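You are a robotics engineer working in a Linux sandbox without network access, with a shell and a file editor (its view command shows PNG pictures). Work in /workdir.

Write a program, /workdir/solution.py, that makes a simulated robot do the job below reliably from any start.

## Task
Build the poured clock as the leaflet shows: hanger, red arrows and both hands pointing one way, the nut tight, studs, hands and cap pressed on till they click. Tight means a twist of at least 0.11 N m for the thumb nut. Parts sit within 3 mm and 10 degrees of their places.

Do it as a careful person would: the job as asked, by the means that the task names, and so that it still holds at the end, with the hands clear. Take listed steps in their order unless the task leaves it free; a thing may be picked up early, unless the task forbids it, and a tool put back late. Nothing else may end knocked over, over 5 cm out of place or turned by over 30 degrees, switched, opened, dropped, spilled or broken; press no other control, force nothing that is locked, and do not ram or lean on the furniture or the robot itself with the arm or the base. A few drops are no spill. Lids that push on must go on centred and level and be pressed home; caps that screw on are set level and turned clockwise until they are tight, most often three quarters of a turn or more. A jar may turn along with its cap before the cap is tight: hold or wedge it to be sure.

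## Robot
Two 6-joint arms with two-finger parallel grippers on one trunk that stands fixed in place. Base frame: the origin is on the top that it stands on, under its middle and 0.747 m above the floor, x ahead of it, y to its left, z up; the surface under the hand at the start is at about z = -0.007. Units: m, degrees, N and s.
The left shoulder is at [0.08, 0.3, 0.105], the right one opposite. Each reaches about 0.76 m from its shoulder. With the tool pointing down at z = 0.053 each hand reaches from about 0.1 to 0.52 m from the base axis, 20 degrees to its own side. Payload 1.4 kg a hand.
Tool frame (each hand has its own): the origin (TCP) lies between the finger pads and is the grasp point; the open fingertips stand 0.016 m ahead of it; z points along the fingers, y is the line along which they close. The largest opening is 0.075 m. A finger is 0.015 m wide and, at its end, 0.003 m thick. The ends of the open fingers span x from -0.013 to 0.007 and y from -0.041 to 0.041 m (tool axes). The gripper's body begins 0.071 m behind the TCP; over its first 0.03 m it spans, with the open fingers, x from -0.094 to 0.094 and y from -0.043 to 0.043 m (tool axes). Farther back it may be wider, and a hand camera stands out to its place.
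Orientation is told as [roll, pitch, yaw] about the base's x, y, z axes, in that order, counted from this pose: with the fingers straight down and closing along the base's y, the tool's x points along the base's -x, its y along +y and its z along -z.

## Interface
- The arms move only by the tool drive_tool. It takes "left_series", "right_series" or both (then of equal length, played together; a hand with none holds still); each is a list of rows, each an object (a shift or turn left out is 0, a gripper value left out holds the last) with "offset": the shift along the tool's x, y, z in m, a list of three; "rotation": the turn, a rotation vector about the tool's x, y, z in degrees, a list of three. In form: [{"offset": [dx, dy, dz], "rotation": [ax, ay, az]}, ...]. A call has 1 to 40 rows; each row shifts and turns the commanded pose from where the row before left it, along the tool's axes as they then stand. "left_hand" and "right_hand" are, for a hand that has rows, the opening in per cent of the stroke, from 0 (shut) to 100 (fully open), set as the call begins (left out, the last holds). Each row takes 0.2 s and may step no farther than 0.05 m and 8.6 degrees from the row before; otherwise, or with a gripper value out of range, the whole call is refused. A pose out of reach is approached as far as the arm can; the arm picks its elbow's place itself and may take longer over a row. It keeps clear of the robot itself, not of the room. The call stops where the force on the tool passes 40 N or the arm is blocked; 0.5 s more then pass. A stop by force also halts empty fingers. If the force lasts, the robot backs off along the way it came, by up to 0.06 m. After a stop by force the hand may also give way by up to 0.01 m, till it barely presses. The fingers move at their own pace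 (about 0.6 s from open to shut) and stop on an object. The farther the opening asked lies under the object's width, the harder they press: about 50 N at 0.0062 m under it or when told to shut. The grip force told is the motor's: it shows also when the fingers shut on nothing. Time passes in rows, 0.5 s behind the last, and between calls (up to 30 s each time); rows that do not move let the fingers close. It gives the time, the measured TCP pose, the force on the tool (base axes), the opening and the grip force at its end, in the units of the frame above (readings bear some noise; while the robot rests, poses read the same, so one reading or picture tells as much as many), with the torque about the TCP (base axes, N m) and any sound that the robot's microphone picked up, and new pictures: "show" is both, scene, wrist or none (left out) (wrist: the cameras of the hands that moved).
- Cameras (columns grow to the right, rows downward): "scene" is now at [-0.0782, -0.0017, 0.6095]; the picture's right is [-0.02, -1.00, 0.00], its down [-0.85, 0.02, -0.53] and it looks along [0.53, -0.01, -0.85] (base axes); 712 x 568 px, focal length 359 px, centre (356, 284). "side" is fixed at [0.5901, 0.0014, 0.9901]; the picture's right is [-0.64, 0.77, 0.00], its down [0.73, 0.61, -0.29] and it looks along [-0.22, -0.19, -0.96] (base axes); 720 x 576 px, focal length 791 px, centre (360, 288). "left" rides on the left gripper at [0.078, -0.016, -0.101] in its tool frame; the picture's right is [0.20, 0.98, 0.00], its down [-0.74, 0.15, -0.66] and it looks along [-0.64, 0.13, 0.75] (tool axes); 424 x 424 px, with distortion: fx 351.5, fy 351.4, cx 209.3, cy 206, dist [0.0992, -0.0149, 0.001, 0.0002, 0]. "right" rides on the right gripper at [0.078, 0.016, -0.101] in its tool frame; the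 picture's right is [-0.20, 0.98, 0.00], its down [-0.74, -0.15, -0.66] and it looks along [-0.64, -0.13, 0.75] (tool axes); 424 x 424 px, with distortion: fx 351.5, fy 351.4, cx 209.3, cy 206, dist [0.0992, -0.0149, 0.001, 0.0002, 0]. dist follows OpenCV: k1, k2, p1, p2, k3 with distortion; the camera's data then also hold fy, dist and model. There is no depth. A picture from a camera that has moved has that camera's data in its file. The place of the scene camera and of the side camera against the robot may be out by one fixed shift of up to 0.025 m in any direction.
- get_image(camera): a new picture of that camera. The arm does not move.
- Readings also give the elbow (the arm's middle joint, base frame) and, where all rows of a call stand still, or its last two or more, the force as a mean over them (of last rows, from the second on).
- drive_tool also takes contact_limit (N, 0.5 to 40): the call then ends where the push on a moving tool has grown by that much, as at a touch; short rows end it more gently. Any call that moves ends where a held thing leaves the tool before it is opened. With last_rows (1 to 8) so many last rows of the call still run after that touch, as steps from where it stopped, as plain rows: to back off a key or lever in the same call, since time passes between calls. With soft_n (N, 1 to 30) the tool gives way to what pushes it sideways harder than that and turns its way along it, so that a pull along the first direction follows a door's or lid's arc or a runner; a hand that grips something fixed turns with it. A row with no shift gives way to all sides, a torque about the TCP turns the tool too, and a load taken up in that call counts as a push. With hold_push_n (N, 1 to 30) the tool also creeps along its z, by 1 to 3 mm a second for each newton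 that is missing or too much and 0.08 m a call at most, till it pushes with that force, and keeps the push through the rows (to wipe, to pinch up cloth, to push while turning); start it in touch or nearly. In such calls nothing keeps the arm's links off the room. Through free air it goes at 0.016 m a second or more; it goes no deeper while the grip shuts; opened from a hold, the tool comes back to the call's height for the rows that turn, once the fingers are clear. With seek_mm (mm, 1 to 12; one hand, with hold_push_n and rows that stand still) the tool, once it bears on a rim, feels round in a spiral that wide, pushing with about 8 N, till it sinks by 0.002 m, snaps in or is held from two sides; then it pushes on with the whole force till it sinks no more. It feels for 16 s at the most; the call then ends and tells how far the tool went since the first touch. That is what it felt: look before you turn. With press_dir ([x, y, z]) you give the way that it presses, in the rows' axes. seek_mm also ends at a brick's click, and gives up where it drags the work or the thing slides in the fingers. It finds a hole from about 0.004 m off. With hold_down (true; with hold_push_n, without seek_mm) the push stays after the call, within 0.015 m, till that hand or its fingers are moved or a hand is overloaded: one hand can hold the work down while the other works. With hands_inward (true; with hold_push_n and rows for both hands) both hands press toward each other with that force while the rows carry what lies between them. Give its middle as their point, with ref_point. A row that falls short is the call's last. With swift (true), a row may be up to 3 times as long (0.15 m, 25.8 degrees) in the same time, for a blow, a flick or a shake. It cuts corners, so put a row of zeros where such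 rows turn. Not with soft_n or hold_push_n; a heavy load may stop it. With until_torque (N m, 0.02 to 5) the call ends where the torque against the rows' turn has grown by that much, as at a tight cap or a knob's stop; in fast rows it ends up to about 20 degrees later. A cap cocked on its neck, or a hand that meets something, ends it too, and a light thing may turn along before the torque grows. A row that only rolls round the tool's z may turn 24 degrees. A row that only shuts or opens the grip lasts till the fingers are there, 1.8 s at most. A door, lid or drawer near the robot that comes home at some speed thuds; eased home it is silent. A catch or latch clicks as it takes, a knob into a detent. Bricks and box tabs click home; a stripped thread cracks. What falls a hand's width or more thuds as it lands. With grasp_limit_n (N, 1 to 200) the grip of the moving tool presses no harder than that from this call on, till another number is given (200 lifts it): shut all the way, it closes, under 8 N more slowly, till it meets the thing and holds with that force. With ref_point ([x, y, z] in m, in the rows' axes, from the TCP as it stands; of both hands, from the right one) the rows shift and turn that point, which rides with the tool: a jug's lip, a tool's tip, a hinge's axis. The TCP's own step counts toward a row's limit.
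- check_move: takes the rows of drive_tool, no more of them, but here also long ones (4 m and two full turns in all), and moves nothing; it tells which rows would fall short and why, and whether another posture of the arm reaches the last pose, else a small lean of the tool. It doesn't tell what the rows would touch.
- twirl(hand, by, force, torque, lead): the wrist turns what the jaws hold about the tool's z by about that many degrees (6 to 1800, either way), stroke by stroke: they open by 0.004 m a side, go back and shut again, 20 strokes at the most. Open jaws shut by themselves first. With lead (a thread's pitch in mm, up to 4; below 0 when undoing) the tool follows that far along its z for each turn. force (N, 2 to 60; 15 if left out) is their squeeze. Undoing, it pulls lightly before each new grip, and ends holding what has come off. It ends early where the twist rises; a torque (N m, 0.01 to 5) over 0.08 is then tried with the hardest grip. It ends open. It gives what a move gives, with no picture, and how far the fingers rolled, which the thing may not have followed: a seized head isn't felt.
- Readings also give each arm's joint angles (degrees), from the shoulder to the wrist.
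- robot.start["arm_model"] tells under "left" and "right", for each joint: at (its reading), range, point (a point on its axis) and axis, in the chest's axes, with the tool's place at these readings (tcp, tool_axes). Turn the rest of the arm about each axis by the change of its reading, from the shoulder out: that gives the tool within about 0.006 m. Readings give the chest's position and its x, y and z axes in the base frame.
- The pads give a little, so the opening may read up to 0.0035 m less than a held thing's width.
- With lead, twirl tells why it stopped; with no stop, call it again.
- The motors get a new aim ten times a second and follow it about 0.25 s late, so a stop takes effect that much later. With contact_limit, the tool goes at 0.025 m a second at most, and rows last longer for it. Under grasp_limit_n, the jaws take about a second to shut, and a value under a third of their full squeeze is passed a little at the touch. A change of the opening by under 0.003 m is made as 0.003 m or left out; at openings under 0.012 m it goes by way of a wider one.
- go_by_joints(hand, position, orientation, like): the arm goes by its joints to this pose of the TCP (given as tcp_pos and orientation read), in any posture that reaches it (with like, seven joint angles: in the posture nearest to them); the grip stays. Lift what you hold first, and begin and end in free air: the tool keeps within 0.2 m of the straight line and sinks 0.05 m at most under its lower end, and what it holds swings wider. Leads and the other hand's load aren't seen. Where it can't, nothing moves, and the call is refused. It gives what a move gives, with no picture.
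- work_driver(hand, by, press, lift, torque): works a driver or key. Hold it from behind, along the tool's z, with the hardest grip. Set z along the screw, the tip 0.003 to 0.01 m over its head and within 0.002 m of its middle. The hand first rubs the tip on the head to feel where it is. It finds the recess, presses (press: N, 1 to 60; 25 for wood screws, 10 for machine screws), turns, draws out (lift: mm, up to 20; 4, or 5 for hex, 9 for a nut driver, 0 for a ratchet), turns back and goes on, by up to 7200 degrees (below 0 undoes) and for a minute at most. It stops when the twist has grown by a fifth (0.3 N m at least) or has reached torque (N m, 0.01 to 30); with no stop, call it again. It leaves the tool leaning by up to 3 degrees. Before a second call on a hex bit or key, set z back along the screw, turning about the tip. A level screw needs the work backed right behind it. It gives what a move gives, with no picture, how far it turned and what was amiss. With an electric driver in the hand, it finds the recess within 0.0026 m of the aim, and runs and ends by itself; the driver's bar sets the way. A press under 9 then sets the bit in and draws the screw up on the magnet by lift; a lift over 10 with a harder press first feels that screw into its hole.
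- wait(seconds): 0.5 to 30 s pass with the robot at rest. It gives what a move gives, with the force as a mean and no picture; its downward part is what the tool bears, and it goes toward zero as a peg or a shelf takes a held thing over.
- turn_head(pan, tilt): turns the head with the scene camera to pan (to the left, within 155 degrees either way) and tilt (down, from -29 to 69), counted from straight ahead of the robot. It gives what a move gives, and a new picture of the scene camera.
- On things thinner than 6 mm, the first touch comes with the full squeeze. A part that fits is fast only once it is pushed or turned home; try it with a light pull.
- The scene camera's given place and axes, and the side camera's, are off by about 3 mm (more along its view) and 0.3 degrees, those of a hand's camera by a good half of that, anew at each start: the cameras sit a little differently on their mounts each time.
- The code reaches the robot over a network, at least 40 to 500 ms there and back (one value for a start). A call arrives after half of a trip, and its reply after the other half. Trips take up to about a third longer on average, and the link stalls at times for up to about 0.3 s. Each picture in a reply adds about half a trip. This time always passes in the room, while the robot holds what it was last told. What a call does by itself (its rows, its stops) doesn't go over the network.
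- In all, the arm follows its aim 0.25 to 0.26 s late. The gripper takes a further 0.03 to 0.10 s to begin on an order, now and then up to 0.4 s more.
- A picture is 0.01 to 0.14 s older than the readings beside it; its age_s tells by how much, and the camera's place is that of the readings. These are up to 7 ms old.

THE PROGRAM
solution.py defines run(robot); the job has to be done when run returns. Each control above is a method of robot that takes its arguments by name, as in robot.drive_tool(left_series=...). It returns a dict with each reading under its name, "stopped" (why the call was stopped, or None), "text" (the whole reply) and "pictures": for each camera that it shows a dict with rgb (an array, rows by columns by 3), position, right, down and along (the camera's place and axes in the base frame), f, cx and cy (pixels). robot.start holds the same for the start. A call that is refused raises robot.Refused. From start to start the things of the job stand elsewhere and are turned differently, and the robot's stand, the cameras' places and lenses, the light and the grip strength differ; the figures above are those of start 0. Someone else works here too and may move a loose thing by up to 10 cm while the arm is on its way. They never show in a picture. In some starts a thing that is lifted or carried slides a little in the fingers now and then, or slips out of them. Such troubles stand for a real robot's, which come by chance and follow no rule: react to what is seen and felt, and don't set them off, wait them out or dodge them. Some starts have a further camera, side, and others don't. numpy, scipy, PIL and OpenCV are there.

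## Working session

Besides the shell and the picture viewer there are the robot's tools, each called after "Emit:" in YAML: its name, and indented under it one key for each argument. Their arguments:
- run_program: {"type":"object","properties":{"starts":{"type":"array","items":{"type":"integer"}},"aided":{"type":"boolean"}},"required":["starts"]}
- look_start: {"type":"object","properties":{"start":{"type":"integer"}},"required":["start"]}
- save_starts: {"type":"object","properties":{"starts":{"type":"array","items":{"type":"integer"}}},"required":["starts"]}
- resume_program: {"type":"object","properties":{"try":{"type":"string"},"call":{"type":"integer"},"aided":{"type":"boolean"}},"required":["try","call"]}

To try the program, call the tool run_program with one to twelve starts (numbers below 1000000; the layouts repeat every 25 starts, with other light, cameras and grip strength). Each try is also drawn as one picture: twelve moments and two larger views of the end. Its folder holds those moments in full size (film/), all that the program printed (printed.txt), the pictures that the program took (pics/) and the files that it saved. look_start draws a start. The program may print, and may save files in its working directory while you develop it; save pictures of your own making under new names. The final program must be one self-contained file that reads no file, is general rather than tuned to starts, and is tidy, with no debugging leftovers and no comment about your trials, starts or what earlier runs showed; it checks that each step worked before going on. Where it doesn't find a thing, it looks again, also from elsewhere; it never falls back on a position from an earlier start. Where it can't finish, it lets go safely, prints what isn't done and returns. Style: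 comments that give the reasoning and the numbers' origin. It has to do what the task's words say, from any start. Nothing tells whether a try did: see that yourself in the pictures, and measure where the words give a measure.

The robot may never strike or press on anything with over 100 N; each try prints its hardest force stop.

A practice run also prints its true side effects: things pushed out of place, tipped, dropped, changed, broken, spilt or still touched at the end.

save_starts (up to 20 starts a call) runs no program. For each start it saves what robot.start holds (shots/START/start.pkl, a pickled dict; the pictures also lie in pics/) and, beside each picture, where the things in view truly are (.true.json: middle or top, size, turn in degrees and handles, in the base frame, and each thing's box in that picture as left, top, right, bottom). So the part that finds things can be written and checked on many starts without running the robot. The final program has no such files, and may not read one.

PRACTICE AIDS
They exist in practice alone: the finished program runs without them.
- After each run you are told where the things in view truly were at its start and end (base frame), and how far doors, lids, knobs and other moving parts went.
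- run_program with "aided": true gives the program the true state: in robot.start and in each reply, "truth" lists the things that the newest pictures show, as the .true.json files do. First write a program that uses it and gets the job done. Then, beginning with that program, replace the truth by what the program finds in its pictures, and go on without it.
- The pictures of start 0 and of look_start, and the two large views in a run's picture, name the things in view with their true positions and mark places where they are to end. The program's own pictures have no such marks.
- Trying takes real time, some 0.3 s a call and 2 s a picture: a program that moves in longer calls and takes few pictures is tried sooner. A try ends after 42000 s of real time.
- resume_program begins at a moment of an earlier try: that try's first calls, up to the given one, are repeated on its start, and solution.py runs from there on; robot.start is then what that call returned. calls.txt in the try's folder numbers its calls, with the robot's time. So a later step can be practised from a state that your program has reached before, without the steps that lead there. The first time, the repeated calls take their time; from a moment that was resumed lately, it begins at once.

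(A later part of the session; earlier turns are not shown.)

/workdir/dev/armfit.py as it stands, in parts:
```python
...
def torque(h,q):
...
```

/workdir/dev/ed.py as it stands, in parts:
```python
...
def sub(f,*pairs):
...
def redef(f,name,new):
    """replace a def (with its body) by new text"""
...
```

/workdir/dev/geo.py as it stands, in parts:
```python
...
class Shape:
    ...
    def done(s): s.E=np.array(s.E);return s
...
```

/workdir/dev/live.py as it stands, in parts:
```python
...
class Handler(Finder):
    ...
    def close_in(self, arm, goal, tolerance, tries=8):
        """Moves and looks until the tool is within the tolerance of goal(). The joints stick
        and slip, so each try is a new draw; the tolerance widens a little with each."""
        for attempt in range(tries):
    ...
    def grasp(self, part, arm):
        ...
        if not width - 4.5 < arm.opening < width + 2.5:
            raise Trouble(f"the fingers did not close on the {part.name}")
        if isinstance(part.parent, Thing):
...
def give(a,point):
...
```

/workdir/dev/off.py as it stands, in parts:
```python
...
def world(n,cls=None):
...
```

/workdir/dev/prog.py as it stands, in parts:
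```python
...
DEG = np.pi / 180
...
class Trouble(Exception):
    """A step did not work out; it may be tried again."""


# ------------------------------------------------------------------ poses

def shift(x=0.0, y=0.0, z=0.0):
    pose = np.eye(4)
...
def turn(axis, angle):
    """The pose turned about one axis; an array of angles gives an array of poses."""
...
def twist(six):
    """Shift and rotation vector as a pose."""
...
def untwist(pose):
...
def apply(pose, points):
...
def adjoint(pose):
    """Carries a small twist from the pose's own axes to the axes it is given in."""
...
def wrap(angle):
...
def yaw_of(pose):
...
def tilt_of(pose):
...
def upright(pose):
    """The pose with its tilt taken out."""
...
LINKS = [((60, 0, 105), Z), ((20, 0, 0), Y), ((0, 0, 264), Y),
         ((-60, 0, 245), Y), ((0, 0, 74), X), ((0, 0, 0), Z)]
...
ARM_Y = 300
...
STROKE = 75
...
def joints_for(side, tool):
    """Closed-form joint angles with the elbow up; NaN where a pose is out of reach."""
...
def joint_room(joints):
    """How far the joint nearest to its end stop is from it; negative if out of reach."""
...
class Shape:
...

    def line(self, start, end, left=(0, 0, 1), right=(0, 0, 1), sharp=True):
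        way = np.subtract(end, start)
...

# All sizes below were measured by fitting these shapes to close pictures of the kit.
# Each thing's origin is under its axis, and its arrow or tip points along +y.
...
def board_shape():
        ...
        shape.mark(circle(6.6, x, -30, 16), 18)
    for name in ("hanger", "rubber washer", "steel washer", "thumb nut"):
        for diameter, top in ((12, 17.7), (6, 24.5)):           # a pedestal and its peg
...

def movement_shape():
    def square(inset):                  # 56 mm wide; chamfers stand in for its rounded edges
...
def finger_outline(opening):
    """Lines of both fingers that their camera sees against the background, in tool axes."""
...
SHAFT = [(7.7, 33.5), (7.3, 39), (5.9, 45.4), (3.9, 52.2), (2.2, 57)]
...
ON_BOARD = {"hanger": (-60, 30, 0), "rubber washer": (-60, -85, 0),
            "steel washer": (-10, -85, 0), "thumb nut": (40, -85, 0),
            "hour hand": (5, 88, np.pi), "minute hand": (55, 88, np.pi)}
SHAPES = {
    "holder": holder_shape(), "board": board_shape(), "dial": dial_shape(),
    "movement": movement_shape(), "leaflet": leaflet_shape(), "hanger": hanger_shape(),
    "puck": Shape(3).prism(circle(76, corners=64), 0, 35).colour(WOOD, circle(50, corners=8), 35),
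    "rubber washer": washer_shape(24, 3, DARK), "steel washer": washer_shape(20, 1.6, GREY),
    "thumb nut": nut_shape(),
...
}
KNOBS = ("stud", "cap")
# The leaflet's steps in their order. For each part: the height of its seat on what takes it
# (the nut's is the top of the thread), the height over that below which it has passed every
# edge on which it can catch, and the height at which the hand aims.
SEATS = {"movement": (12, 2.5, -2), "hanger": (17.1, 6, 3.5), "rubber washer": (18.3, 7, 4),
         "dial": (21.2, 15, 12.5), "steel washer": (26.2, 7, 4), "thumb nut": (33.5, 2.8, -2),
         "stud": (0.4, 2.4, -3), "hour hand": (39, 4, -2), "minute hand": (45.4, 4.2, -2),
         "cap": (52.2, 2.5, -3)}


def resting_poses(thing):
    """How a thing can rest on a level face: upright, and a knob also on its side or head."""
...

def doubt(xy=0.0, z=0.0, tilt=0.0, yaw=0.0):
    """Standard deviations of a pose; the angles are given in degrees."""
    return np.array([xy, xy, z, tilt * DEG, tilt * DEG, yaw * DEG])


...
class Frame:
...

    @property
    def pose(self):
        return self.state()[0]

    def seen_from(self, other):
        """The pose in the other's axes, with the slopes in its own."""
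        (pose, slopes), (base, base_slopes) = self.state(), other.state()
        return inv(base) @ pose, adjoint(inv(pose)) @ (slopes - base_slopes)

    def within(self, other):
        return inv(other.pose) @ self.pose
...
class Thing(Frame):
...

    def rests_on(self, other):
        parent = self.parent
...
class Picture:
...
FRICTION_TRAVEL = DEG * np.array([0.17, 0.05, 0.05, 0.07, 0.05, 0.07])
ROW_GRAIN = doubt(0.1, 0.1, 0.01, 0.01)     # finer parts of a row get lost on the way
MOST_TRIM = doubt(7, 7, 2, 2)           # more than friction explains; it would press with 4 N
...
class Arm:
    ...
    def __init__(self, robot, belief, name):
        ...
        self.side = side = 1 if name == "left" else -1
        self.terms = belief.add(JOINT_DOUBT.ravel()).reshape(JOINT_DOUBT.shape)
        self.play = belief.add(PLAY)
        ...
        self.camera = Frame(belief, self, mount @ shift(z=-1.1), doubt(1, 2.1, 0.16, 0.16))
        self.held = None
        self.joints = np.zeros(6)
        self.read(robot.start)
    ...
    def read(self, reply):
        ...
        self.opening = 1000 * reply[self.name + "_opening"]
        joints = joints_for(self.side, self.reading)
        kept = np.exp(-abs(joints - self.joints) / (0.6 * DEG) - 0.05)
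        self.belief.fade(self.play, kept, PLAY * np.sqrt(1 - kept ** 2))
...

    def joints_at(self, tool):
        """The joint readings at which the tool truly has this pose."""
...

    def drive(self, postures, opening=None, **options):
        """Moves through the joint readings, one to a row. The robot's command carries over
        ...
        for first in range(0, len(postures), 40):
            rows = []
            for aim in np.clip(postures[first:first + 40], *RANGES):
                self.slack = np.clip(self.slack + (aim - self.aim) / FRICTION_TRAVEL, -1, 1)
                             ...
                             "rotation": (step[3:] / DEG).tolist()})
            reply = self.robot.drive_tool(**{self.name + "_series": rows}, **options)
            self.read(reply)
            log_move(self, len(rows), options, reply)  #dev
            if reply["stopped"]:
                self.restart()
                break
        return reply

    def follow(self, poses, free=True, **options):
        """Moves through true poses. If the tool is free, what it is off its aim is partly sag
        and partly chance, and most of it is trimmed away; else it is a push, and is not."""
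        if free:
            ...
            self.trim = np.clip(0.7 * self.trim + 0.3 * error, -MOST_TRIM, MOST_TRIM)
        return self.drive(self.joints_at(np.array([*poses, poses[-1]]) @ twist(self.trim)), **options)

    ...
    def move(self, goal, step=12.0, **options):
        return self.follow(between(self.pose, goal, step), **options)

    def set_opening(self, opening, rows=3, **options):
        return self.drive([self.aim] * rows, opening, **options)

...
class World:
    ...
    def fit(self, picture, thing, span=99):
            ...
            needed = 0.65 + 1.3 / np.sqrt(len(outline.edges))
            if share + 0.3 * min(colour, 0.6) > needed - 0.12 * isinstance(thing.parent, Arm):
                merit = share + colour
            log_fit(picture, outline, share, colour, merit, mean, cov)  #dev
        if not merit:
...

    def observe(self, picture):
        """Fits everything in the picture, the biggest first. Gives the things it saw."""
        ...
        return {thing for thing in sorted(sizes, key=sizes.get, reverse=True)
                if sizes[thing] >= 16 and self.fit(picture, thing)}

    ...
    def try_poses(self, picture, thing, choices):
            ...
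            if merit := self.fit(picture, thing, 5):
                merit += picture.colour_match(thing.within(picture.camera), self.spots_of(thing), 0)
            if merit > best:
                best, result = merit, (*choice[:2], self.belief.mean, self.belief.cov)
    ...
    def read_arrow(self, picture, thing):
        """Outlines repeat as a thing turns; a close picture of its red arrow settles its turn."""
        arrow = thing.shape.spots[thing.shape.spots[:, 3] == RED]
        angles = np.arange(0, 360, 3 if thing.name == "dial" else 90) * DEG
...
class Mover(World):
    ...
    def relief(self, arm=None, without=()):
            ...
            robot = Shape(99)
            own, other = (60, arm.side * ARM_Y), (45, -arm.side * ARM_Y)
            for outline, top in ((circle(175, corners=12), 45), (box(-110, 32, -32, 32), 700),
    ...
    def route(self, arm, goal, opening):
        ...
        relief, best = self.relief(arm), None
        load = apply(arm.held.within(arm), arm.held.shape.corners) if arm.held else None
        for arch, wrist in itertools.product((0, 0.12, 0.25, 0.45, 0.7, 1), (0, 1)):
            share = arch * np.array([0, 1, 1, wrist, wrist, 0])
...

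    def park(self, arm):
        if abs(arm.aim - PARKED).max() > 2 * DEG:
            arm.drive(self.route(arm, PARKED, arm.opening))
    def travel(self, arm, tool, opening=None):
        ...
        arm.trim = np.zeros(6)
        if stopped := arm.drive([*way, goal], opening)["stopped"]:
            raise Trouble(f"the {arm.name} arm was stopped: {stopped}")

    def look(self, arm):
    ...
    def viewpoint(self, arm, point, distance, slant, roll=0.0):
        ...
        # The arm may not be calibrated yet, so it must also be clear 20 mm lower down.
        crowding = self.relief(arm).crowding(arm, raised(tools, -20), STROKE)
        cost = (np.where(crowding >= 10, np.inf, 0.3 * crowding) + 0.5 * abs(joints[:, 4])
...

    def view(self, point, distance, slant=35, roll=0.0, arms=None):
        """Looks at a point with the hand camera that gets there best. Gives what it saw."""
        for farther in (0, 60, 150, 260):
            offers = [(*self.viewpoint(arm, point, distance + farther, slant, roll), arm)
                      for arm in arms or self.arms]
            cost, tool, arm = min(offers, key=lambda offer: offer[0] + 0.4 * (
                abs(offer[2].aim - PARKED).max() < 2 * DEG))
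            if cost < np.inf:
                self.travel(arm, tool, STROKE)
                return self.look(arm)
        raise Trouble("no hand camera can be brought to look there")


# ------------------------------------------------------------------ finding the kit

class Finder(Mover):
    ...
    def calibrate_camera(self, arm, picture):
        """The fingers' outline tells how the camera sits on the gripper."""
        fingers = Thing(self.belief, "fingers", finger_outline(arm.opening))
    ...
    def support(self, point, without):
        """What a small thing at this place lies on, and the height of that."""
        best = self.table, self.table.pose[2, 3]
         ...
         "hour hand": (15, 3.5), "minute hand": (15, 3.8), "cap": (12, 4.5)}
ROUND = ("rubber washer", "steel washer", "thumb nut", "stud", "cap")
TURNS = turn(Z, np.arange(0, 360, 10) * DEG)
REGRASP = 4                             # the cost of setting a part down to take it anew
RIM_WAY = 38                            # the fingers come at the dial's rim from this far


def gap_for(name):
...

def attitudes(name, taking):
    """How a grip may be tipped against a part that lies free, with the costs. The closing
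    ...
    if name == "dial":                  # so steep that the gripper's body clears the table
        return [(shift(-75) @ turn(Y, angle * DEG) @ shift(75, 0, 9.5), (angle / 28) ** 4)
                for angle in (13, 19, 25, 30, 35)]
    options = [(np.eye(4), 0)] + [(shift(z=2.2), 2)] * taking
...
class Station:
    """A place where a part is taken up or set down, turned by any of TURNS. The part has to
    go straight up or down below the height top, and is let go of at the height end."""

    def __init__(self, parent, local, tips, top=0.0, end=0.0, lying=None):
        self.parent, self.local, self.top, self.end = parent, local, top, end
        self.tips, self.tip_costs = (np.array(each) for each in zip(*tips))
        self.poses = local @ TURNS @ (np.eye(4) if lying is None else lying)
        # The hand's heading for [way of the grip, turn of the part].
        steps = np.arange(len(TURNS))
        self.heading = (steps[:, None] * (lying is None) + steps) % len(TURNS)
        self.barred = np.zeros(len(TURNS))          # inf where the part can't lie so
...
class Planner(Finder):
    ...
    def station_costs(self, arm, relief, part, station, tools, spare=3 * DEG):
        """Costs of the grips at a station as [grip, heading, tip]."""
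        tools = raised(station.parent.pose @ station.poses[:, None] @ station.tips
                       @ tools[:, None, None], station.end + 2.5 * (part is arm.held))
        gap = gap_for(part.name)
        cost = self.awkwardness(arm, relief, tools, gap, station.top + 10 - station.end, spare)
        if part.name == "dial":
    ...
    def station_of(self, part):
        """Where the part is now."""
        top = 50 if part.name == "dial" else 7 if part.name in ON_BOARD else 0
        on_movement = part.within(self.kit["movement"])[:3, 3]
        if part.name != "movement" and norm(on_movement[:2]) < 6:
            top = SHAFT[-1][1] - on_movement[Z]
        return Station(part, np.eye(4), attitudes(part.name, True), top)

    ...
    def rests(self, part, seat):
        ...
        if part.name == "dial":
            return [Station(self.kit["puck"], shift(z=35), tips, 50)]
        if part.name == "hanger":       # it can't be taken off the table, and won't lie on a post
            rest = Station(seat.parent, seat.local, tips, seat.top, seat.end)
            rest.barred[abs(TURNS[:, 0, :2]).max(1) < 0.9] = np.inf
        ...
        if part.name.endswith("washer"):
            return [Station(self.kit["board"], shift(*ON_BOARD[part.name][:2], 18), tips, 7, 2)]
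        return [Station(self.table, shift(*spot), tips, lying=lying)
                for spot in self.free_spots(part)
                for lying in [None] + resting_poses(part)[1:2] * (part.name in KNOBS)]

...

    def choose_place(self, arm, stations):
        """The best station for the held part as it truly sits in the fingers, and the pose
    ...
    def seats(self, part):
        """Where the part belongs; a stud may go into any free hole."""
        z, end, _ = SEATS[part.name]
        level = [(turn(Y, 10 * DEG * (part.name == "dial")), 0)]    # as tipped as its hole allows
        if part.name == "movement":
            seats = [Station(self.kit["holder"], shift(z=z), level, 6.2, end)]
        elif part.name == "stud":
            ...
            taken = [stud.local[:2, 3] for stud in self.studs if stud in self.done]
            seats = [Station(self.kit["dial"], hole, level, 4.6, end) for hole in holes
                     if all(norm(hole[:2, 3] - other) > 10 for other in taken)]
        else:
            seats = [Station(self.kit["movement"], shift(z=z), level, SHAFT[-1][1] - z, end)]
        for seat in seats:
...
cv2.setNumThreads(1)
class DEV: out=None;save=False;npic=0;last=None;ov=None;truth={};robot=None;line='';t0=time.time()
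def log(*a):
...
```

```bash
cd /workdir; cat dev/ed.py; cat > src/j_handling.py <<'EOF'
# ------------------------------------------------------------------ taking and setting down

GRASP_TOLERANCE = (1.5, 1.5, 1.2)       # about the scatter with which the soft joints come to rest
PUSHES = (4, 11, 17, 23, 28, 32)        # N; push fits take 5 to about 25
TIGHT = 0.16                            # N m; the task asks for 0.11


class Handler(Planner):
    @staticmethod
    def above(arm, tool, height):
        """The tool raised; at the end of the arm's reach it also comes nearer, or rises less."""
        inward = [LINKS[0][0][X], arm.side * ARM_Y] - tool[:2, 3]
        for share, nearer in itertools.product((1, 0.7, 0.4), (0, 0.15, 0.3, 0.6)):
            pose = shift(*inward / norm(inward) * nearer * height, share * height) @ tool
            if joint_room(arm.joints_at(pose)) > DEG:
                return pose
        return tool

    def rise(self, arm, straight, more=22):
        clear = self.above(arm, arm.pose, straight + 4)
        arm.follow([*between(arm.pose, clear, 6), *between(clear, self.above(arm, clear, more), 9)],
                   False)

    def expect(self, arm, *things):
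        """Looks, and makes sure of these things or of something that lies on them."""
        seen = self.look(arm)
        for thing in things:
            if not any(other is thing or other.rests_on(thing) for other in seen):
                raise Trouble(f"the {thing.name} is not seen where it should be")

    def close_in(self, arm, goal, tolerance):
        """Moves and looks until the tool is within the tolerance of goal(). The joints stick
        and slip, so each try is a new draw; the tolerance widens a little with each."""
        for attempt in range(7):
            arm.move(goal())
            self.look(arm)
            miss = goal()[:3, 3] - arm.pose[:3, 3]
            log("   miss", miss)  #dev
            if (abs(miss) < np.multiply(tolerance, 1 + 0.12 * attempt)).all():
                return
        if norm(miss) > 4:
            raise Trouble(f"the {arm.name} hand does not get to where it is sent")

    @staticmethod
    def holds(arm, part):
        """The pads give, so the opening reads up to 3.5 mm under the width."""
        return -4.2 < arm.opening - HOLDS[part.name][0] < 2.5

    def shut(self, arm, part):
        arm.set_opening(0, grasp_limit_n=15 if part.name == "rubber washer" else 200)
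        if arm.opening > HOLDS[part.name][0]:
            arm.set_opening(0)
        if not self.holds(arm, part):
            raise Trouble(f"the fingers did not close on the {part.name}")

    def take(self, part, arm, grip):
        top, gap = self.station_of(part).top, gap_for(part.name)
        self.travel(arm, self.above(arm, part.pose @ grip, max(30, top + 12)), gap + 12)
        self.expect(arm, part)
        arm.move(raised(part.pose @ grip, 10), opening=gap)
        self.look(arm)
        self.close_in(arm, lambda: part.pose @ grip, GRASP_TOLERANCE)
        self.shut(arm, part)
        if part.root is not part:
            part.root.loosen(doubt(0.3, 0, 0, 0.2))
        # The closing pads push the part to their middle and turn its faces along theirs.
        local = part.within(arm)
        across, middle = local[Y, :3], np.array([*grip[:2, 3] * (part.name == "hanger"),
                                                 max(0, HOLDS[part.name][1])])
        face = np.round(across) if part.name in ("movement", "hanger") else across * [1, 1, 0]
        part.hand_over(arm, shift(*middle - across * (local @ [*middle, 1])[Y])
                       @ twist([0, 0, 0, *np.cross(face / norm(face), across)]) @ shift(*-middle))
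        part.loosen(doubt(0.4, 0.25, 1, 1))
        arm.held = part
        self.rise(arm, top)
        self.look(arm)
        log("   in hand", untwist(grip @ part.within(arm)) * [1, 1, 1, 57, 57, 57])  #dev

    @staticmethod
    def rocking(tool):
        """The dial's rim is taken with the hand pitched, and the closing fingers rock it up
        over the puck's far edge, 113 mm away. Gives the shift with which the hand follows."""
        normal = tool[:3, Y] * np.sign(tool[Z, Y])
        sine = norm(normal[:2])
        return 113 * np.r_[normal[:2] / sine * (1 - normal[Z]), sine] - RIM_DROP * normal

    def take_dial(self, dial, arm, grip):
        self.travel(arm, dial.pose @ grip @ shift(z=-RIM_WAY), gap_for("dial"))
        self.expect(arm, dial.root)
        self.close_in(arm, lambda: dial.pose @ grip @ shift(z=10 - RIM_WAY), 2)
        self.close_in(arm, lambda: dial.pose @ grip, 1.8)
        normal = grip[:3, Y] * np.sign(grip[Z, Y])
        ahead = turn(Z, np.arctan2(normal[Y], normal[X]))
        dial.hand_over(arm, ahead @ rim_tip(np.arccos(normal[Z])) @ inv(ahead))
        dial.loosen(doubt(2, 0.5, 1, 3))
        arm.held = dial
        arm.move(shift(*self.rocking(arm.pose)) @ arm.pose, 10, opening=14)
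        self.shut(arm, dial)
        self.kit["puck"].loosen(doubt(2))
        self.rise(arm, 0)
        self.look(arm)

    def lower(self, arm, station, place):
        """Feeds the held part down to place(). The holes have tenths of a millimetre to spare,
        less than the arm can aim; so a part that catches is jiggled, or lifted and set again."""
        part, bias = arm.held, np.zeros(3)

        def tool(height):
            return shift(*bias) @ raised(place(), height) @ inv(part.within(arm))

        def offset():
            self.look(arm)
            log("   off", (part.pose - place())[:3, 3])  #dev
            return (part.pose - place())[:3, 3]

        self.close_in(arm, lambda: tool(station.top + 5), (1.2, 1.2, 2.5))
        off, caught = (part.pose - place())[:3, 3], False
        for attempt in range(16):
            target = max(station.aim, off[Z] - (6 if caught else 9))
            heights = [off[Z] + 5] * 2 * caught + [*np.arange(target, off[Z] + 4 * caught, 2.5)[::-1]]
            arm.follow([tool(height) for height in heights], False)
            off = offset()
            bias = np.clip(bias - 0.3 * off * [1, 1, 0], -2.5, 2.5)
            caught = off[Z] > target + 3
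            if caught and off[Z] > station.end and not arm.clicked:
                inward = turn(Z, np.arctan2(-off[Y], -off[X]))[:3, :2] * (0.7 + 0.5 * (attempt % 2))
                forces = np.array([(0.5, 0), (1, 0), (1, 0), (0, 0), (-1, 0), (-1, 0), (0, 1), (0, 1),
                                   (0, -1), (0, -1), (0, 0)]) @ inward.T
                arm.drive(arm.aim + forces @ arm.give(part.pose[:3, 3]))
                off = offset()
                caught = off[Z] > target + 3
            if off[Z] <= station.end or arm.clicked:
                if norm(off[:2]) > 4:
                    raise Trouble(f"the {part.name} went down beside its place")
                return
        raise Trouble(f"the {part.name} does not go into its place")

    def press(self, arm):
        """Pushes the held part straight down, harder and harder until it clicks."""
        rest, down, force = arm.joints, -arm.give(arm.held.pose[:3, 3])[Z], 0
        try:
            for harder in PUSHES:
                if not arm.clicked:
                    arm.drive(rest + np.outer(np.linspace(force, harder, 4), down))
                    force = harder
            arm.drive(rest + np.outer(np.linspace(force, 0, 5), down))
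        except Stopped as stop:
            print(stop)
        if not arm.clicked:
            raise Trouble(f"the {arm.held.name} did not click")

    def put(self, arm, station, local):
        part = arm.held

        def place():
            return station.parent.pose @ local

        self.travel(arm, self.above(arm, raised(place(), station.top + 6) @ inv(part.within(arm)), 14))
        self.expect(arm, part, *[station.parent.root] if station.parent is not self.table else [])
        arm.clicked = False
        self.lower(arm, station, place)
        if station.is_seat and part.name in PRESSED:
            self.press(arm)
            self.done.append(part)
        arm.held = None
        part.hand_over(station.parent)
        if part.name != "dial":
            arm.set_opening(gap_for(part.name) + 2)
            self.rise(arm, station.top, 28)
        else:
            if station.is_seat:
                arm.set_opening(23)     # the lower finger just clears the holder's posts
            else:
                arm.move(shift(*-self.rocking(arm.pose)) @ arm.pose, 8, opening=14)
                arm.set_opening(gap_for("dial"))
            arm.move(arm.pose @ shift(z=-RIM_WAY), 6, free=False)
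            self.rise(arm, 0, 50)
        self.settle(part, station, arm)

    def settle(self, part, station, arm):
        """Finds where a part that was let go of has come to rest: in place, or caught over it."""
        spin = turn(Z, yaw_of(inv(station.local) @ part.local @ inv(station.lying)))
        yaw = 0 if part.name in ROUND and station.is_seat else 3
        choices = [(station.parent, station.local @ spin @ station.lying,
                    doubt(0.35 if station.top else 2, 0.3, 0.3, yaw)),
                   (station.parent, part.local, doubt(1, 2, 3, yaw))]
        part.put(*choices[0])
        station.parent.loosen(doubt()) if station.parent is self.table else station.parent.root.loosen(doubt(0.3, 0, 0, 0.2))
        if part in self.look(arm) and part.name != "dial":
            return
        if not self.confirm(part) and not self.try_poses(self.last, part, choices[1:]):
            raise Trouble(f"the {part.name} is not seen where it was set down")

    def strokes(self, point, opening, without):
        """The arm that can turn farthest about the vertical through a point, and its tool's
        poses about that point, counter-clockwise and 8 degrees apart."""
        best = 0, None, None
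        for arm in self.arms:
            relief = self.relief(arm, without)
            for lean in (0, 10, -10, 20, 30, 40):
                tools = turn(Z, np.arange(0, 720, 8) * DEG) @ pinch(1.5, lean * DEG)
                cost = self.awkwardness(arm, relief, shift(*point) @ tools, opening, 8)
                ends = np.flatnonzero(np.isinf(cost))
                for first, last in zip(ends + 1, ends[1:]):
                    merit = (1 / (1 + 0.1 * cost[first:last])).sum()
                    if last - first > 3 and merit > best[0]:
                        best = merit, arm, tools[first:last]
        if not best[0]:
            raise Trouble("no hand can turn there")
        return best[1:]

    def spin_dial(self, angle):
        """Turns the dial where it lies, by pressing on it with the open fingertips."""
        dial = self.kit["dial"]
        goal = yaw_of(dial.within(dial.parent)) + angle
        arm, tools = self.strokes(raised(dial.pose, 5)[:3, 3], 72, [dial])
        span = 8 * DEG * (len(tools) - 2)

        def tool(yaw, height):
            return shift(*raised(dial.pose, 5 + height)[:3, 3]) @ turn(Z, yaw) @ tools[len(tools) // 2]

        for _ in range(4 + int(abs(angle) / span)):
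            swing = np.clip(wrap(goal - yaw_of(dial.within(dial.parent))), -span, span)
            log("   spin", round(swing / DEG, 1)), log_truth(dial, self.kit["puck"])  #dev
            if abs(swing) < (5 if dial.parent.name == "puck" else 2.5) * DEG:
                return
            self.travel(arm, self.above(arm, tool(-swing / 2, 0), 45), 72)
            self.expect(arm, dial)
            self.close_in(arm, lambda: tool(-swing / 2, 5), (1.5, 1.5, 2.5))
            arm.move(tool(-swing / 2, -7), 3)           # about 4 N
            arm.follow(tool(np.linspace(-swing, swing, 3 + int(abs(swing) / (6 * DEG))) / 2, -7), False)
            dial.hand_over(dial.parent, turn(Z, swing))
            dial.loosen(doubt(3 * (dial.parent.name == "puck"), 0, 0, 5))
            self.rise(arm, 30)
            if not self.confirm(dial):
                raise Trouble("the dial's arrow is not seen")
        raise Trouble("the dial does not follow the fingers")

    def tighten(self):
        """Screws the nut down in strokes about the true vertical, until two strokes in a row
        end on its torque. It has 6 mm to go with a pitch of 1 mm."""
        nut, movement, dial = (self.kit[name] for name in ("thumb nut", "movement", "dial"))
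        gap = gap_for(nut.name)
        arm, tools = self.strokes(raised(movement.pose, NUT_DOWN + 3.5)[:3, 3], gap, [nut])
        turned, stops, back = 0, 0, None

        def grips(height):
            return shift(*raised(nut.pose, 3.5 + height)[:3, 3]) @ tools

        while turned < 12 * 360:
            if back is None:
                self.travel(arm, self.above(arm, grips(0)[-1], 35), gap)
            else:
                arm.follow([*between(arm.pose, grips(6)[back]), *grips(6)[back:]], False)
            self.expect(arm, movement.root)
            drift, height = yaw_of(dial.within(movement)), nut.within(movement)[Z, 3] - NUT_DOWN
            log("   stroke", turned, stops, f"height {height:.1f} drift {drift / DEG:.1f}"), log_truth(nut, dial)  #dev
            if stops >= 2 and height < 1.5:
                return self.rise(arm, 30)
            if abs(drift) > 4.5 * DEG and not stops and height > 0.5:   # the loose dial creeps
                self.rise(arm, 30)
                self.spin_dial(-drift)
                turned, back = turned + 200, None
                continue
            self.close_in(arm, lambda: grips(0)[-1], (1.5, 1.5, 1.5))
            self.shut(arm, nut)
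            # A light push starts the thread; near the end short rows keep the stop gentle.
            way = grips(-4 if height > 4.5 else -2.5)[::-1]
            if height < 1.5:
                way = np.concatenate([between(*ends, turn_step=4.5 * DEG) for ends in zip(way, way[1:])])
            try:
                arm.follow(way, False, until_torque=TIGHT)
                stops = 0
            except Stopped as stop:
                stops += "torque" in str(stop)
            arm.set_opening(gap)
            back = norm(tools[:, :3, :3] - arm.pose[:3, :3], axis=(1, 2)).argmin()
            angle = 8 * (len(tools) - 1 - back)
            turned += max(angle, 100)
            nut.hand_over(movement, shift(z=-np.clip(height, 0, angle / 360)))
            nut.loosen(doubt(0.05, 0.3))
            dial.loosen(doubt(0.1, 0, 0, 1))
            movement.loosen(doubt(0.3, 0, 0, 0.3))
        raise Trouble("the thumb nut does not get tight")
EOF
cat > src/k_job.py <<'EOF'
# ------------------------------------------------------------------ the job

class Job(Handler):
    def is_home(self, part):
        """Whether the part sits in its seat, within about half of what the task allows."""
        for seat in self.seats(part):
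            error = inv(seat.local) @ part.within(seat.parent)
            if part.name == "thumb nut":            # anywhere on the thread
                error[Z, 3] = max(error[Z, 3], 0)
            if (norm(error[:3, 3]) < 2 and tilt_of(error) < 6 * DEG and part.parent is seat.parent
                    and (part.name in ROUND + ("dial",) or abs(yaw_of(error)) < 4 * DEG)):
                return True
        return False

    def carry(self, part):
        """Brings the part to its seat, or one station nearer to it."""
        seats = self.seats(part)
        if isinstance(part.parent, Arm):
            arm, stations = part.parent, seats
        else:
            if part.name == "dial" and (angle := self.best_spin(seats[0])):
                self.spin_dial(angle)
            stations, cost, arm, grip = self.plan(part, seats)
            if cost == np.inf:
                raise Trouble(f"no hand can take the {part.name}")
            (self.take_dial if part.name == "dial" else self.take)(part, arm, grip)
            log_truth(part), checkpoint(self, "held " + part.name)  #dev
        station, local = self.choose_place(arm, stations)
        if not station:
            station, local = self.choose_place(arm, self.plan(part, seats, detour=True)[0])
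        if not station:
            raise Trouble(f"the {part.name} can't be set down as it is held")
        self.put(arm, station, local)
        log_truth(part), checkpoint(self, "put " + part.name)  #dev

    def withdraw(self):
        """Gets the hands out of whatever they were doing."""
        for arm in self.arms:
            if arm.held and not self.holds(arm, arm.held):
                print(f"the {arm.held.name} has left the fingers")
                part, arm.held = arm.held, None
                parent, z = self.support(part.pose[:3, 3], part)
                pose = upright(part.pose)
                pose[Z, 3] = z
                part.put(parent, inv(parent.pose) @ pose, doubt(6, 0.3, 0.5, 10))
            if abs(arm.aim - PARKED).max() > 2 * DEG:
                if not arm.held:
                    arm.set_opening(arm.opening + 12)
                    if abs(arm.pose[Z, Y]) > 0.7:           # a finger may be under the dial
                        arm.move(arm.pose @ shift(z=-RIM_WAY), 6, free=False)
                self.rise(arm, 35)

    def mount(self, part):
        troubles = 0
        for _ in range(14):
            try:
                if self.unsure:
                    self.withdraw()
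                    self.locate(self.kit["holder"])
                    if not isinstance(part.parent, Arm) and part not in self.done:
                        self.locate(part)
                    self.unsure = False
                if part in self.done:
                    return
                if part.name in PRESSED or not self.is_home(part):
                    self.carry(part)
                    continue
                if part.name == "dial":
                    self.spin_dial(-yaw_of(part.within(self.kit["movement"])))
                elif part.name == "thumb nut":
                    self.tighten()
                self.done.append(part)
            except Trouble as trouble:
                print(trouble)
                log("TROUBLE", trouble)  #dev
                self.unsure, troubles = True, troubles + 1
                checkpoint(self, "trouble")  #dev
                if troubles > 6:
                    break
                if troubles > DEV.patience: break  #dev
        raise Trouble(f"the {part.name} could not be put in its place")

    def build(self):
        parts = [thing for name in SEATS for thing in self.things if thing.name == name]
        try:
            if self.kit["holder"].parent: self.survey = int  #dev
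            self.survey()
            checkpoint(self, "surveyed")  #dev
            for part in parts:
                if part.name == DEV.until: break  #dev
                self.unsure |= not part.parent
                self.mount(part)
            for arm in self.arms:
                self.park(arm)
        except Trouble as trouble:
            print(f"Stopping: {trouble}.")
        left = [part.name for part in parts if part not in self.done]
        print("Not done: " + ", ".join(left) if left else "The clock is built.")


def run(robot):
    Job(robot).build()
EOF
```

```text
import re
def sub(f,*pairs):
    f='/workdir/src/'+f if '/' not in f else f;s=open(f).read()
    for a,b in zip(pairs[::2],pairs[1::2]):
        assert s.count(a)==1,(f,a,s.count(a));s=s.replace(a,b)
    open(f,'w').write(s)
def redef(f,name,new):
    """replace a def (with its body) by new text"""
    f='/workdir/src/'+f if '/' not in f else f;L=open(f).read().split('\n');I=[i for i,l in enumerate(L) if re.match(r' *(def|class) '+name+r'\b',l)];assert len(I)==1,(name,I)
    i=I[0];d=len(L[i])-len(L[i].lstrip());j=i+1
    while j<len(L) and (not L[j].strip() or len(L[j])-len(L[j].lstrip())>d): j+=1
    while new and not L[j-1].strip(): j-=1
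    open(f,'w').write('\n'.join(L[:i]+(new.strip('\n').split('\n') if new else [])+L[j:]))
```

```bash
cd /workdir; cat > src/h_search.py <<'EOF'
# ------------------------------------------------------------------ finding the kit

BIG = ("holder", "board", "dial", "movement")       # the head camera can make these out
PANS = (0, 40, -40)                                 # together these views take in the table


class Finder(Mover):
    def __init__(self, robot):
        super().__init__(robot)
        self.kit = {name: self.new(name) for name in SHAPES if name != "stud"}
        self.studs = [self.new("stud") for _ in range(4)]
        for name, (x, y, angle) in ON_BOARD.items():
            self.kit[name].put(self.kit["board"], shift(x, y, 18) @ turn(Z, angle),
                               doubt(0.6, 0.15, 0.3, 1))
        self.specks = []                # places where a small part may be: odds against, name, point
        self.done = []                  # the parts that are in their places
        self.unsure = False             # something went wrong, so things may have moved

    def calibrate_camera(self, arm, picture):
        """The fingers' outline tells how the camera sits on the gripper."""
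        fingers = Thing(self.belief, "fingers", finger_outline(arm.opening))
        fingers.put(arm, np.eye(4), doubt(0.05, 0.05))
        log_picture(self, picture)  #dev
        picture.clear[:] = 1
        return self.fit(picture, fingers)

    def head_picture(self, pan):
        for arm in self.arms:
            self.park(arm)
        return self.picture(None, self.robot.turn_head(pan=pan, tilt=52)["pictures"]["scene"])

    def survey(self):
        """Finds everything. Both hands look at the big things, which calibrates the arms."""
        for arm in self.arms:
            self.calibrate_camera(arm, self.picture(arm, self.robot.start["pictures"][arm.name]))
            arm.drive(self.route(arm, PARKED, STROKE), 24)
            self.calibrate_camera(arm, self.picture(arm))
        pictures = [self.head_picture(pan) for pan in PANS]
        big, sure = [self.kit[name] for name in BIG], set()
        for picture, thing in itertools.product(pictures, big + [self.kit["leaflet"]]):
            if not thing.parent:
                self.find(picture, thing)
        self.note_walls(pictures)
        for arm, (thing, roll) in itertools.product(self.arms, zip(big, (0, 50, -50, 0))):
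            if thing.parent and (norm(thing.pose[:2, 3] - arm.axis) < 620 or thing is big[0]):
                seen = self.view(thing.pose[:3, 3], 270, roll=roll, arms=[arm])
                sure |= {other for other in big if other in seen and self.read_arrow(self.last, other)}
        for thing in big:
            if thing not in sure:
                self.locate(thing)
        self.note_puck()
        for picture, knob in itertools.product(pictures, (self.studs[0], self.kit["cap"])):
            self.note_specks(picture, knob)
        log("specks", [(round(a, 1), b, c.round()) for a, b, c in self.specks])  #dev
        for knob in self.studs + [self.kit["cap"]]:
            self.locate(knob)
        log_truth(*big)  #dev

    def note_puck(self):
        """The dial lies on a puck, which it hides."""
        self.kit["puck"].put(self.kit["dial"], shift(z=-35), doubt(2))
        self.kit["puck"].hand_over(self.table)

    def confirm(self, thing, arm=None):
        """Whether a close view, first from where that arm is, shows the thing in its place."""
        for slant in (None, 35, 55)[0 if arm else 1:]:
            seen = (self.view(thing.middle, 270 if thing.name in BIG else 175, slant) if slant
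                    else self.look(arm))
            if thing in seen and self.read_arrow(self.last, thing):
                return True
        return False

    def lookouts(self, near):
        """Pictures from ever farther afield: round a point, by the head, all over the table."""
        views = [(near, distance, 30, 0, None) for distance in (230, 400) if near is not None]
        views += [None] + [([*arm.axis + reach * turn(Z, arm.side * angle * DEG)[:2, 0], 0],
                            400, 30, 0, [arm])
                           for reach in (170, 480) for arm in self.arms
                           for angle in (-135, -90, -45, 0, 45, 90, 135) if reach < 300 or abs(angle - 20) < 80]
        for view in views:
            if view is None:
                yield from map(self.head_picture, PANS)
            else:
                self.view(*view)
                if self.last:
                    yield self.last

    def locate(self, thing):
        """Makes sure of where a thing is: someone may have moved it, or it may have fallen."""
        if thing.root is not thing:
            self.locate(thing.root)
        if thing.parent and self.confirm(thing):
            return
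        near, thing.parent = thing.middle if thing.parent else None, None
        if near is not None:
            self.specks = []
        if self.try_specks(thing):
            return
        for picture in self.lookouts(near):
            if thing.name not in BIG:
                self.note_specks(picture, thing)
                if self.try_specks(thing):
                    return
            elif self.find(picture, thing) and self.confirm(thing):
                if thing.name == "dial":
                    self.note_puck()
                log_truth(thing)  #dev
                return
            thing.parent = None
        raise Trouble(f"the {thing.name} is nowhere to be seen")

    def note_specks(self, picture, thing):
        """Notes patches of a small part's colour and size that nothing known accounts for."""
        relief, view, kind = self.relief(), inv(picture.camera.pose), int(thing.shape.spots[0, 3])
        known = np.concatenate([np.c_[apply(pose, other.shape.spots[:, :3]), other.shape.spots[:, 3:]]
                                for other, pose in self.placed().items()])
        known = picture.project(apply(view, known[(known[:, 3] == kind) & (known[:, 4] > 0), :3]))
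        member = picture.layers[0][..., kind] * picture.clear
        _, labels, _, centres = cv2.connectedComponentsWithStats(np.uint8(member > 0.3))
        areas = np.bincount(labels.ravel(), member.ravel())
        area = 1.27 * ConvexHull(thing.shape.corners[:, :2]).volume
        for k in np.flatnonzero(areas[1:] > 1.5) + 1:
            ray = picture.on_level(centres[[k] * 23], self.table.pose[Z, 3] + np.c_[52:6:-2])
            point = ray[np.argmax(ray[:, Z] - 9.1 < relief.height(ray, 0))]
            scale = picture.focal[0] / apply(view, point[None])[0, Z]
            size = areas[k] / area / scale ** 2
            if (0.08 < size < 3.5 and norm(point) < 1100
                    and (norm(known - centres[k], axis=1) > 12 * scale).all()
                    and not hidden(point[None], picture.camera.pose[:3, 3], {
                        other: pose for other, pose in self.placed().items()
                        if other.name == "leaflet"})):
                self.specks.append((abs(np.log(size)) + (point[Z] > 25), thing.name, point))

    def try_specks(self, thing):
        for _ in range(8):
            specks = [speck for speck in self.specks if speck[1] == thing.name]
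            if not specks:
                break
            point = min(specks, key=lambda speck: speck[0])[2]
            self.specks = [speck for speck in self.specks
                           if speck[1] != thing.name or norm(speck[2] - point) > 12]
            # A drop of paint can pass for a knob from one side, but not also from lower down.
            if self.identify(thing, point, 8, 190, 45) and self.identify(thing, thing.middle, 3, 140, 65):
                log_truth(thing)  #dev
                return True
        return False

    def identify(self, thing, point, within, distance, slant):
        """Whether the thing lies near the point, in any of the ways in which it can lie."""
        thing.parent = None
        self.view(point, distance, slant)
        parent, z = self.support(point, thing)
        place, choices = inv(parent.pose) @ shift(*point[:2], z), []
        for lying in resting_poses(thing):
            middle = apply(lying, thing.shape.middle[None])[0]
            any_way = thing.name in ROUND and abs(lying[Z, Z]) > 0.5
            choices += [(parent, place @ turn(Z, angle * DEG) @ shift(*-middle[:2]) @ lying,
                         abs(adjoint(upright(lying) @ inv(lying))[[3, 4, 5]][:, 3:]
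                             @ doubt(within, 0.15, 0.3, 0 if any_way else 15).reshape(2, 3).T).T.ravel())
                        for angle in range(0, 360, 360 if any_way else 30)]
        if self.last and self.try_poses(self.last, thing, choices) and all(
                norm(other.middle - thing.middle) > 8 for other in self.placed()
                if other.name == thing.name and other is not thing):
            return True
        thing.parent = None
        return False

    def support(self, point, without):
        """What a small thing at this place lies on, and the height of that."""
        best = self.table, self.table.pose[Z, 3]
        for thing, pose in self.placed().items():
            if thing.name in BIG + ("puck",) and thing is not without and thing.rests_on(self.table):
                for planes, corners in thing.shape.solids:
                    top = corners[:, Z].max()
                    inside = planes @ [*apply(inv(pose), point[None])[0, :2], top - 1, 1]
                    wide = np.ptp(corners[:, :2], axis=0).min() > 20
                    if wide and inside.max() < 0 and pose[Z, 3] + top > best[1]:
                        best = thing, pose[Z, 3] + top
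        return best
EOF
cd dev; PYTHONPATH=. python - <<'EOF'
from ed import *
sub('a_base.py','''    """A step did not work out; it may be tried again."""
''','''    """A step did not work out; it may be tried again."""


class Stopped(Trouble):
    """The robot ended a move early."""
''')
sub('b_shapes.py','''    def line(self, start''','''    @property
    def middle(self):
        return (self.corners.min(0) + self.corners.max(0)) / 2

    def line(self, start''','''KNOBS = ("stud", "cap")
''','''KNOBS = ("stud", "cap")
ROUND = KNOBS + ("rubber washer", "steel washer", "thumb nut")
PRESSED = KNOBS + ("hour hand", "minute hand")
''','''         "cap": (52.2, 2.5, -3)}
''','''         "cap": (52.2, 2.5, -3)}
NUT_DOWN = 27.7                         # the nut's height on the movement when it is tight
''')
sub('c_belief.py','''def doubt(xy=0.0, z=0.0, tilt=0.0, yaw=0.0):
    """Standard deviations of a pose; the angles are given in degrees."""
    return np.array([xy, xy, z, tilt * DEG, tilt * DEG, yaw * DEG])
''','''def doubt(xy=0.0, z=0.0, tilt=0.0, yaw=0.0, lying=np.eye(4)):
    """Standard deviations of a pose, in the axes of a thing that lies so. Angles in degrees."""
    return abs([[xy, xy, z], [tilt * DEG, tilt * DEG, yaw * DEG]] @ lying[:3, :3]).ravel()
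''','''    def rests_on(self, other):''','''    @property
    def middle(self):
        return apply(self.pose, self.shape.middle[None])[0]

    @property
    def root(self):
        """The lowest thing of the pile that this one is part of."""
        return self.parent.root if isinstance(self.parent, Thing) else self

    def rests_on(self, other):''')
sub('h_search.py','''                         abs(adjoint(upright(lying) @ inv(lying))[[3, 4, 5]][:, 3:]
                             @ doubt(within, 0.15, 0.3, 0 if any_way else 15).reshape(2, 3).T).T.ravel())
''','''                         doubt(within, 0.15, 0.3, 0 if any_way else 15, lying))
''')
sub('e_arm.py','''        self.terms = belief''','''        self.axis = np.array([LINKS[0][0][X], side * ARM_Y])
        self.terms = belief''','''        self.held = None
''','''        self.held, self.clicked = None, False
''','''        joints = joints_for(self.side, self.reading)
''','''        self.clicked |= any(word in str(reply.get("heard")) for word in ("snap", "click"))
        joints = joints_for(self.side, self.reading)
        if not np.isfinite(joints).all():           # stretched right out
            joints = DEG * np.delete(reply[self.name + "_joint angles"], 2) - [0, 0, 0, 0, 0, 0]
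''','''ROW_GRAIN =''','''STIFFNESS = 1000 * np.array([80, 80, 80, 10, 10, 10])   # N mm a radian, from pressing on a top
ROW_GRAIN =''','''    def drive(self, postures''','''    def give(self, point):
        """How far the joints' aim must lead for a newton along x, y or z at a point."""
        return np.c_[np.eye(3), np.cross(point, np.eye(3))] @ self.state()[1][:, self.play] / STIFFNESS

    def drive(self, postures''','''            reply = self.robot.drive_tool(**{self.name + "_series": rows}, **options)
            self.read(reply)
            log_move(self, len(rows), options, reply)  #dev
            if reply["stopped"]:
                self.restart()
                break
        return reply
''','''            try:
                reply = self.robot.drive_tool(**{self.name + "_series": rows}, **options)
            except self.robot.Refused as refusal:
                self.aim, self.command = before
                raise Trouble(f"the robot refused a move: {refusal}") from refusal
            self.read(reply)
            log_move(self, len(rows), options, reply)  #dev
            if why := reply["stopped"] or ", ".join(key for key in reply if "out of reach" in key):
                self.restart()
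                raise Stopped(f"the {self.name} arm stopped: {why}")
''','''            rows = []
            for aim''','''            rows, before = [], (self.aim, self.command)
            for aim''','''        return self.drive(self.joints_at''','''        self.drive(self.joints_at''','return self.follow(between','self.follow(between','return self.drive([self.aim]','self.drive([self.aim]')
redef('e_arm.py','steered','')
sub('f_world.py','''            if share + 0.3 * min(colour, 0.6) > needed - 0.12 * isinstance(thing.parent, Arm):
                merit = share + colour
''','''            merit = share + 0.3 * min(colour, 0.6)
            merit *= merit > needed - 0.12 * isinstance(thing.parent, Arm)
''','''                merit += picture.colour_match(thing.within(picture.camera), self.spots_of(thing), 0)
''','''                merit += (0.2 if thing.name in KNOBS else 1.6) * picture.colour_match(
                    thing.within(picture.camera), self.spots_of(thing), 0)
''','''        arrow = thing.shape.spots[thing''','''        if thing.name not in ("dial", "movement"):
            return True
        arrow = thing.shape.spots[thing''','''sizes[thing] >= 16 and self.fit(picture, thing)}''','''sizes[thing] >= 16 and self.track(picture, thing, sizes[thing])}''',
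'''    def observe(self, picture):''','''    def leeway(self, thing):
        """How a thing may have been nudged, or have slid in the fingers, unnoticed."""
        yaw = 0 if thing.name in ROUND else 6
        if isinstance(thing.parent, Arm):
            return doubt(5, 0.5, 1.5, yaw) if thing.name == "dial" else doubt(2, 2, 6, yaw)
        if thing.parent is self.table or thing.name in KNOBS and thing.parent.name == "board":
            return doubt(3, 0, 0, yaw / 2, thing.local)
        return doubt(0.4, 0, 0, yaw)

    def track(self, picture, thing, edges):
        """Fits a thing where it is believed to be. Unless that fits well, it is also tried
        within its leeway, and left there if that fits clearly better."""
        belief = self.belief
        before = belief.mean, belief.cov
        merit = self.fit(picture, thing)
        if merit < 1 and edges > 30:
            first, (belief.mean, belief.cov) = (belief.mean, belief.cov), before
            thing.loosen(self.leeway(thing))
            if self.fit(picture, thing) > max(merit + 0.12, 0.8 + 1.3 / np.sqrt(edges)):
                DEV.line += "*"  #dev
                return True
            belief.mean, belief.cov = first
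        return merit > 0

    def observe(self, picture):''')
sub('g_motion.py','''        if stopped := arm.drive([*way, goal], opening)["stopped"]:
            raise Trouble(f"the {arm.name} arm was stopped: {stopped}")
''','''        arm.drive([*way, goal], opening)
''','own, other = (60, arm.side * ARM_Y), (45, -arm.side * ARM_Y)','own, other = arm.axis, (45, -arm.side * ARM_Y)')
redef('g_motion.py','view','''
    def view(self, point, distance, slant=35, roll=0.0, arms=None):
        """Looks at a point with the hand camera that gets there best. Gives what it saw."""
        self.last = None
        for farther in (0, 30, 70, 150, 260):
            offers = [(*self.viewpoint(arm, point, distance + farther, slant, roll), arm)
                      for arm in arms or self.arms]
            # An arm that is out already is sooner there; one that holds a part sees less.
            cost, tool, arm = min(offers, key=lambda offer: offer[0] + 2 * bool(offer[2].held)
                                  + 0.4 * self.is_parked(offer[2]))
            if cost < np.inf:
                self.travel(arm, tool, None if arm.held else STROKE)
                return self.look(arm)
        return set()
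''')
sub('g_motion.py','''    def park(self, arm):
        if abs(arm.aim - PARKED).max() > 2 * DEG:''','''    @staticmethod
    def is_parked(arm):
        return abs(arm.aim - PARKED).max() < 2 * DEG

    def park(self, arm):
        if not self.is_parked(arm):''','''        load = apply(arm.held.within(arm), arm.held.shape.corners) if arm.held else None
''','''        load = arm.load
''','raised(tools, -20), STROKE)','raised(tools, -20), STROKE, arm.load)')
sub('e_arm.py','''    def joints_at(self, tool):''','''    @property
    def load(self):
        """The corners of the held part in tool axes."""
        return apply(self.held.within(self), self.held.shape.corners) if self.held else None

    def joints_at(self, tool):''')
sub('i_planning.py','''ROUND = ("rubber washer", "steel washer", "thumb nut", "stud", "cap")
''','','''RIM_WAY = 38                            # the fingers come at the dial's rim from this far
''','''RIM_WAY = 38                            # the fingers come at the dial's rim from this far
RIM_DROP = 9.5                          # and this far over it, to keep the lower one off the table
''','''def attitudes(name, taking):''','''def rim_tip(angle):
    return shift(-75) @ turn(Y, angle) @ shift(75, 0, RIM_DROP)


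def attitudes(name, taking):''','''        return [(shift(-75) @ turn(Y, angle * DEG) @ shift(75, 0, 9.5), (angle / 28) ** 4)
                for angle in (13, 19, 25, 30, 35)]''','''        return [(rim_tip(angle) if taking else shift(38) @ turn(Y, angle) @ shift(-38), (2 * angle) ** 4)
                for angle in DEG * np.array([13, 19, 25, 30, 35])]''',
'''is let go of at the height end."""''','''is let go of under the height end;
    the hand makes for the height aim."""''','''top=0.0, end=0.0, lying=None):
        self.parent, self.local, self.top, self.end = parent, local, top, end
''','''top=0.0, end=1.2, aim=-2.0, lying=np.eye(4)):
        self.parent, self.local, self.lying = parent, local, lying
        self.top, self.end, self.aim = top, end, aim
''','(np.eye(4) if lying is None else lying)','lying','(lying is None)','(lying[Z, Z] > 0.5)',
'''        tools = raised(station.parent.pose @ station.poses[:, None] @ station.tips
                       @ tools[:, None, None], station.end + 2.5 * (part is arm.held))
''','''        low = (station.end if station.top else 0) + 2.5 * (part is arm.held)
        tools = raised(station.parent.pose @ station.poses[:, None] @ station.tips
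                       @ tools[:, None, None], low)
''','station.top + 10 - station.end','station.top + 10 - low','''            top = SHAFT[-1][1] - on_movement[Z]
        return Station(part, np.eye(4), attitudes(part.name, True), top)''','''            top = SHAFT[-1][1] - on_movement[Z]
        return Station(part, np.eye(4), attitudes(part.name, True), top, 0)''',
'''        top = 50 if part.name == "dial" else 7 if part.name in ON_BOARD else 0''','''        top = 50 if part.name == "dial" else 0 if part.root is part else 7''',
'''[Station(self.kit["puck"], shift(z=35), tips, 50)]''','''[Station(self.table, raised(self.kit["puck"].within(self.table), 35), tips, 0, 3)]''','seat.top, seat.end)','seat.top, seat.end, seat.aim)','tips, 7, 2)]','tips, 7, 3, 0)]',
'''                for spot in self.free_spots(part)
                for lying in [None] + resting_poses(part)[1:2] * (part.name in KNOBS)]''','''                for spot in self.free_spots(part) for lying in resting_poses(part)[:2]]''',
'z, end, _ = SEATS','z, *heights = SEATS','6.2, end)','6.2, *heights)','4.6, end)','4.6, *heights)','- z, end)','- z, *heights)',
'''    def choose_place(self''','''    def best_spin(self, seat):
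        """The turn of the dial on its puck after which one grip serves best at both ends."""
        dial, (tools, own) = self.kit["dial"], grips("dial")
        first, last = (np.array([
            self.station_costs(arm, self.relief(arm, [dial]), dial, station, tools).min(-1)
            for arm in self.arms]) for station in (self.station_of(dial), seat))
        steps = np.arange(-18, 18)
        costs = [(np.roll(first, -step, -1) + last + own).min() for step in steps]
        log("spin costs", np.round(costs))  #dev
        return 10 * DEG * steps[np.argmin(np.minimum(costs, 99) + 1.5 * (steps != 0) + 0.05 * abs(steps))]

    def choose_place(self''')
sub('j_handling.py','[LINKS[0][0][X], arm.side * ARM_Y] - tool','arm.axis - tool','self.expect(arm, dial.root)','self.expect(arm, dial)',
'(5 if dial.parent.name == "puck" else 2.5)','(5 if on_puck else 2.5)','3 * (dial.parent.name == "puck")','3 * on_puck','''        goal = yaw_of(dial.within(dial.parent)) + angle
''','''        goal, on_puck = yaw_of(dial.within(dial.parent)) + angle, dial.root is dial
''','''        choices = [(station.parent, station.local @ spin @ station.lying,
                    doubt(0.35 if station.top else 2, 0.3, 0.3, yaw)),
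                   (station.parent, part.local, doubt(1, 2, 3, yaw))]
        part.put(*choices[0])
        station.parent.loosen(doubt()) if station.parent is self.table else station.parent.root.loosen(doubt(0.3, 0, 0, 0.2))
        if part in self.look(arm) and part.name != "dial":
            return
        if not self.confirm(part) and not self.try_poses(self.last, part, choices[1:]):
''','''        caught = station.parent, part.local, doubt(1, 2, 3, yaw)
        part.put(station.parent, station.local @ spin @ station.lying,
                 doubt(0.35 if station.top else 2, 0.3, 0.3, yaw, station.lying))
        part.root.loosen(doubt(0.3, 0, 0, 0.2, part.root.local))
        if not self.confirm(part, arm) and not (self.last and self.try_poses(self.last, part, [caught])):
''')
sub('k_job.py','abs(arm.aim - PARKED).max() > 2 * DEG','not self.is_parked(arm)')
sub('./hooks.py',"line='';","line='';patience=2;until=None;")
EOF
python - <<'EOF'
import sys;sys.path.insert(0,'/workdir/dev')
import subprocess;subprocess.run(['python','/workdir/dev/build.py'])
from prog import *
from truth import start
s=start(3);print(s['left_joint angles'],s['arm_model']['left'][0] if isinstance(s['arm_model']['left'],list) else [(j['at'],j['range']) for j in s['arm_model']['left']['joints']])
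from off import *
j=world(3);print(j.arms[0].joints/DEG)
EOF
```

```text
Traceback (most recent call last):
  File "<stdin>", line 5, in <module>
KeyError: 'joints'
```

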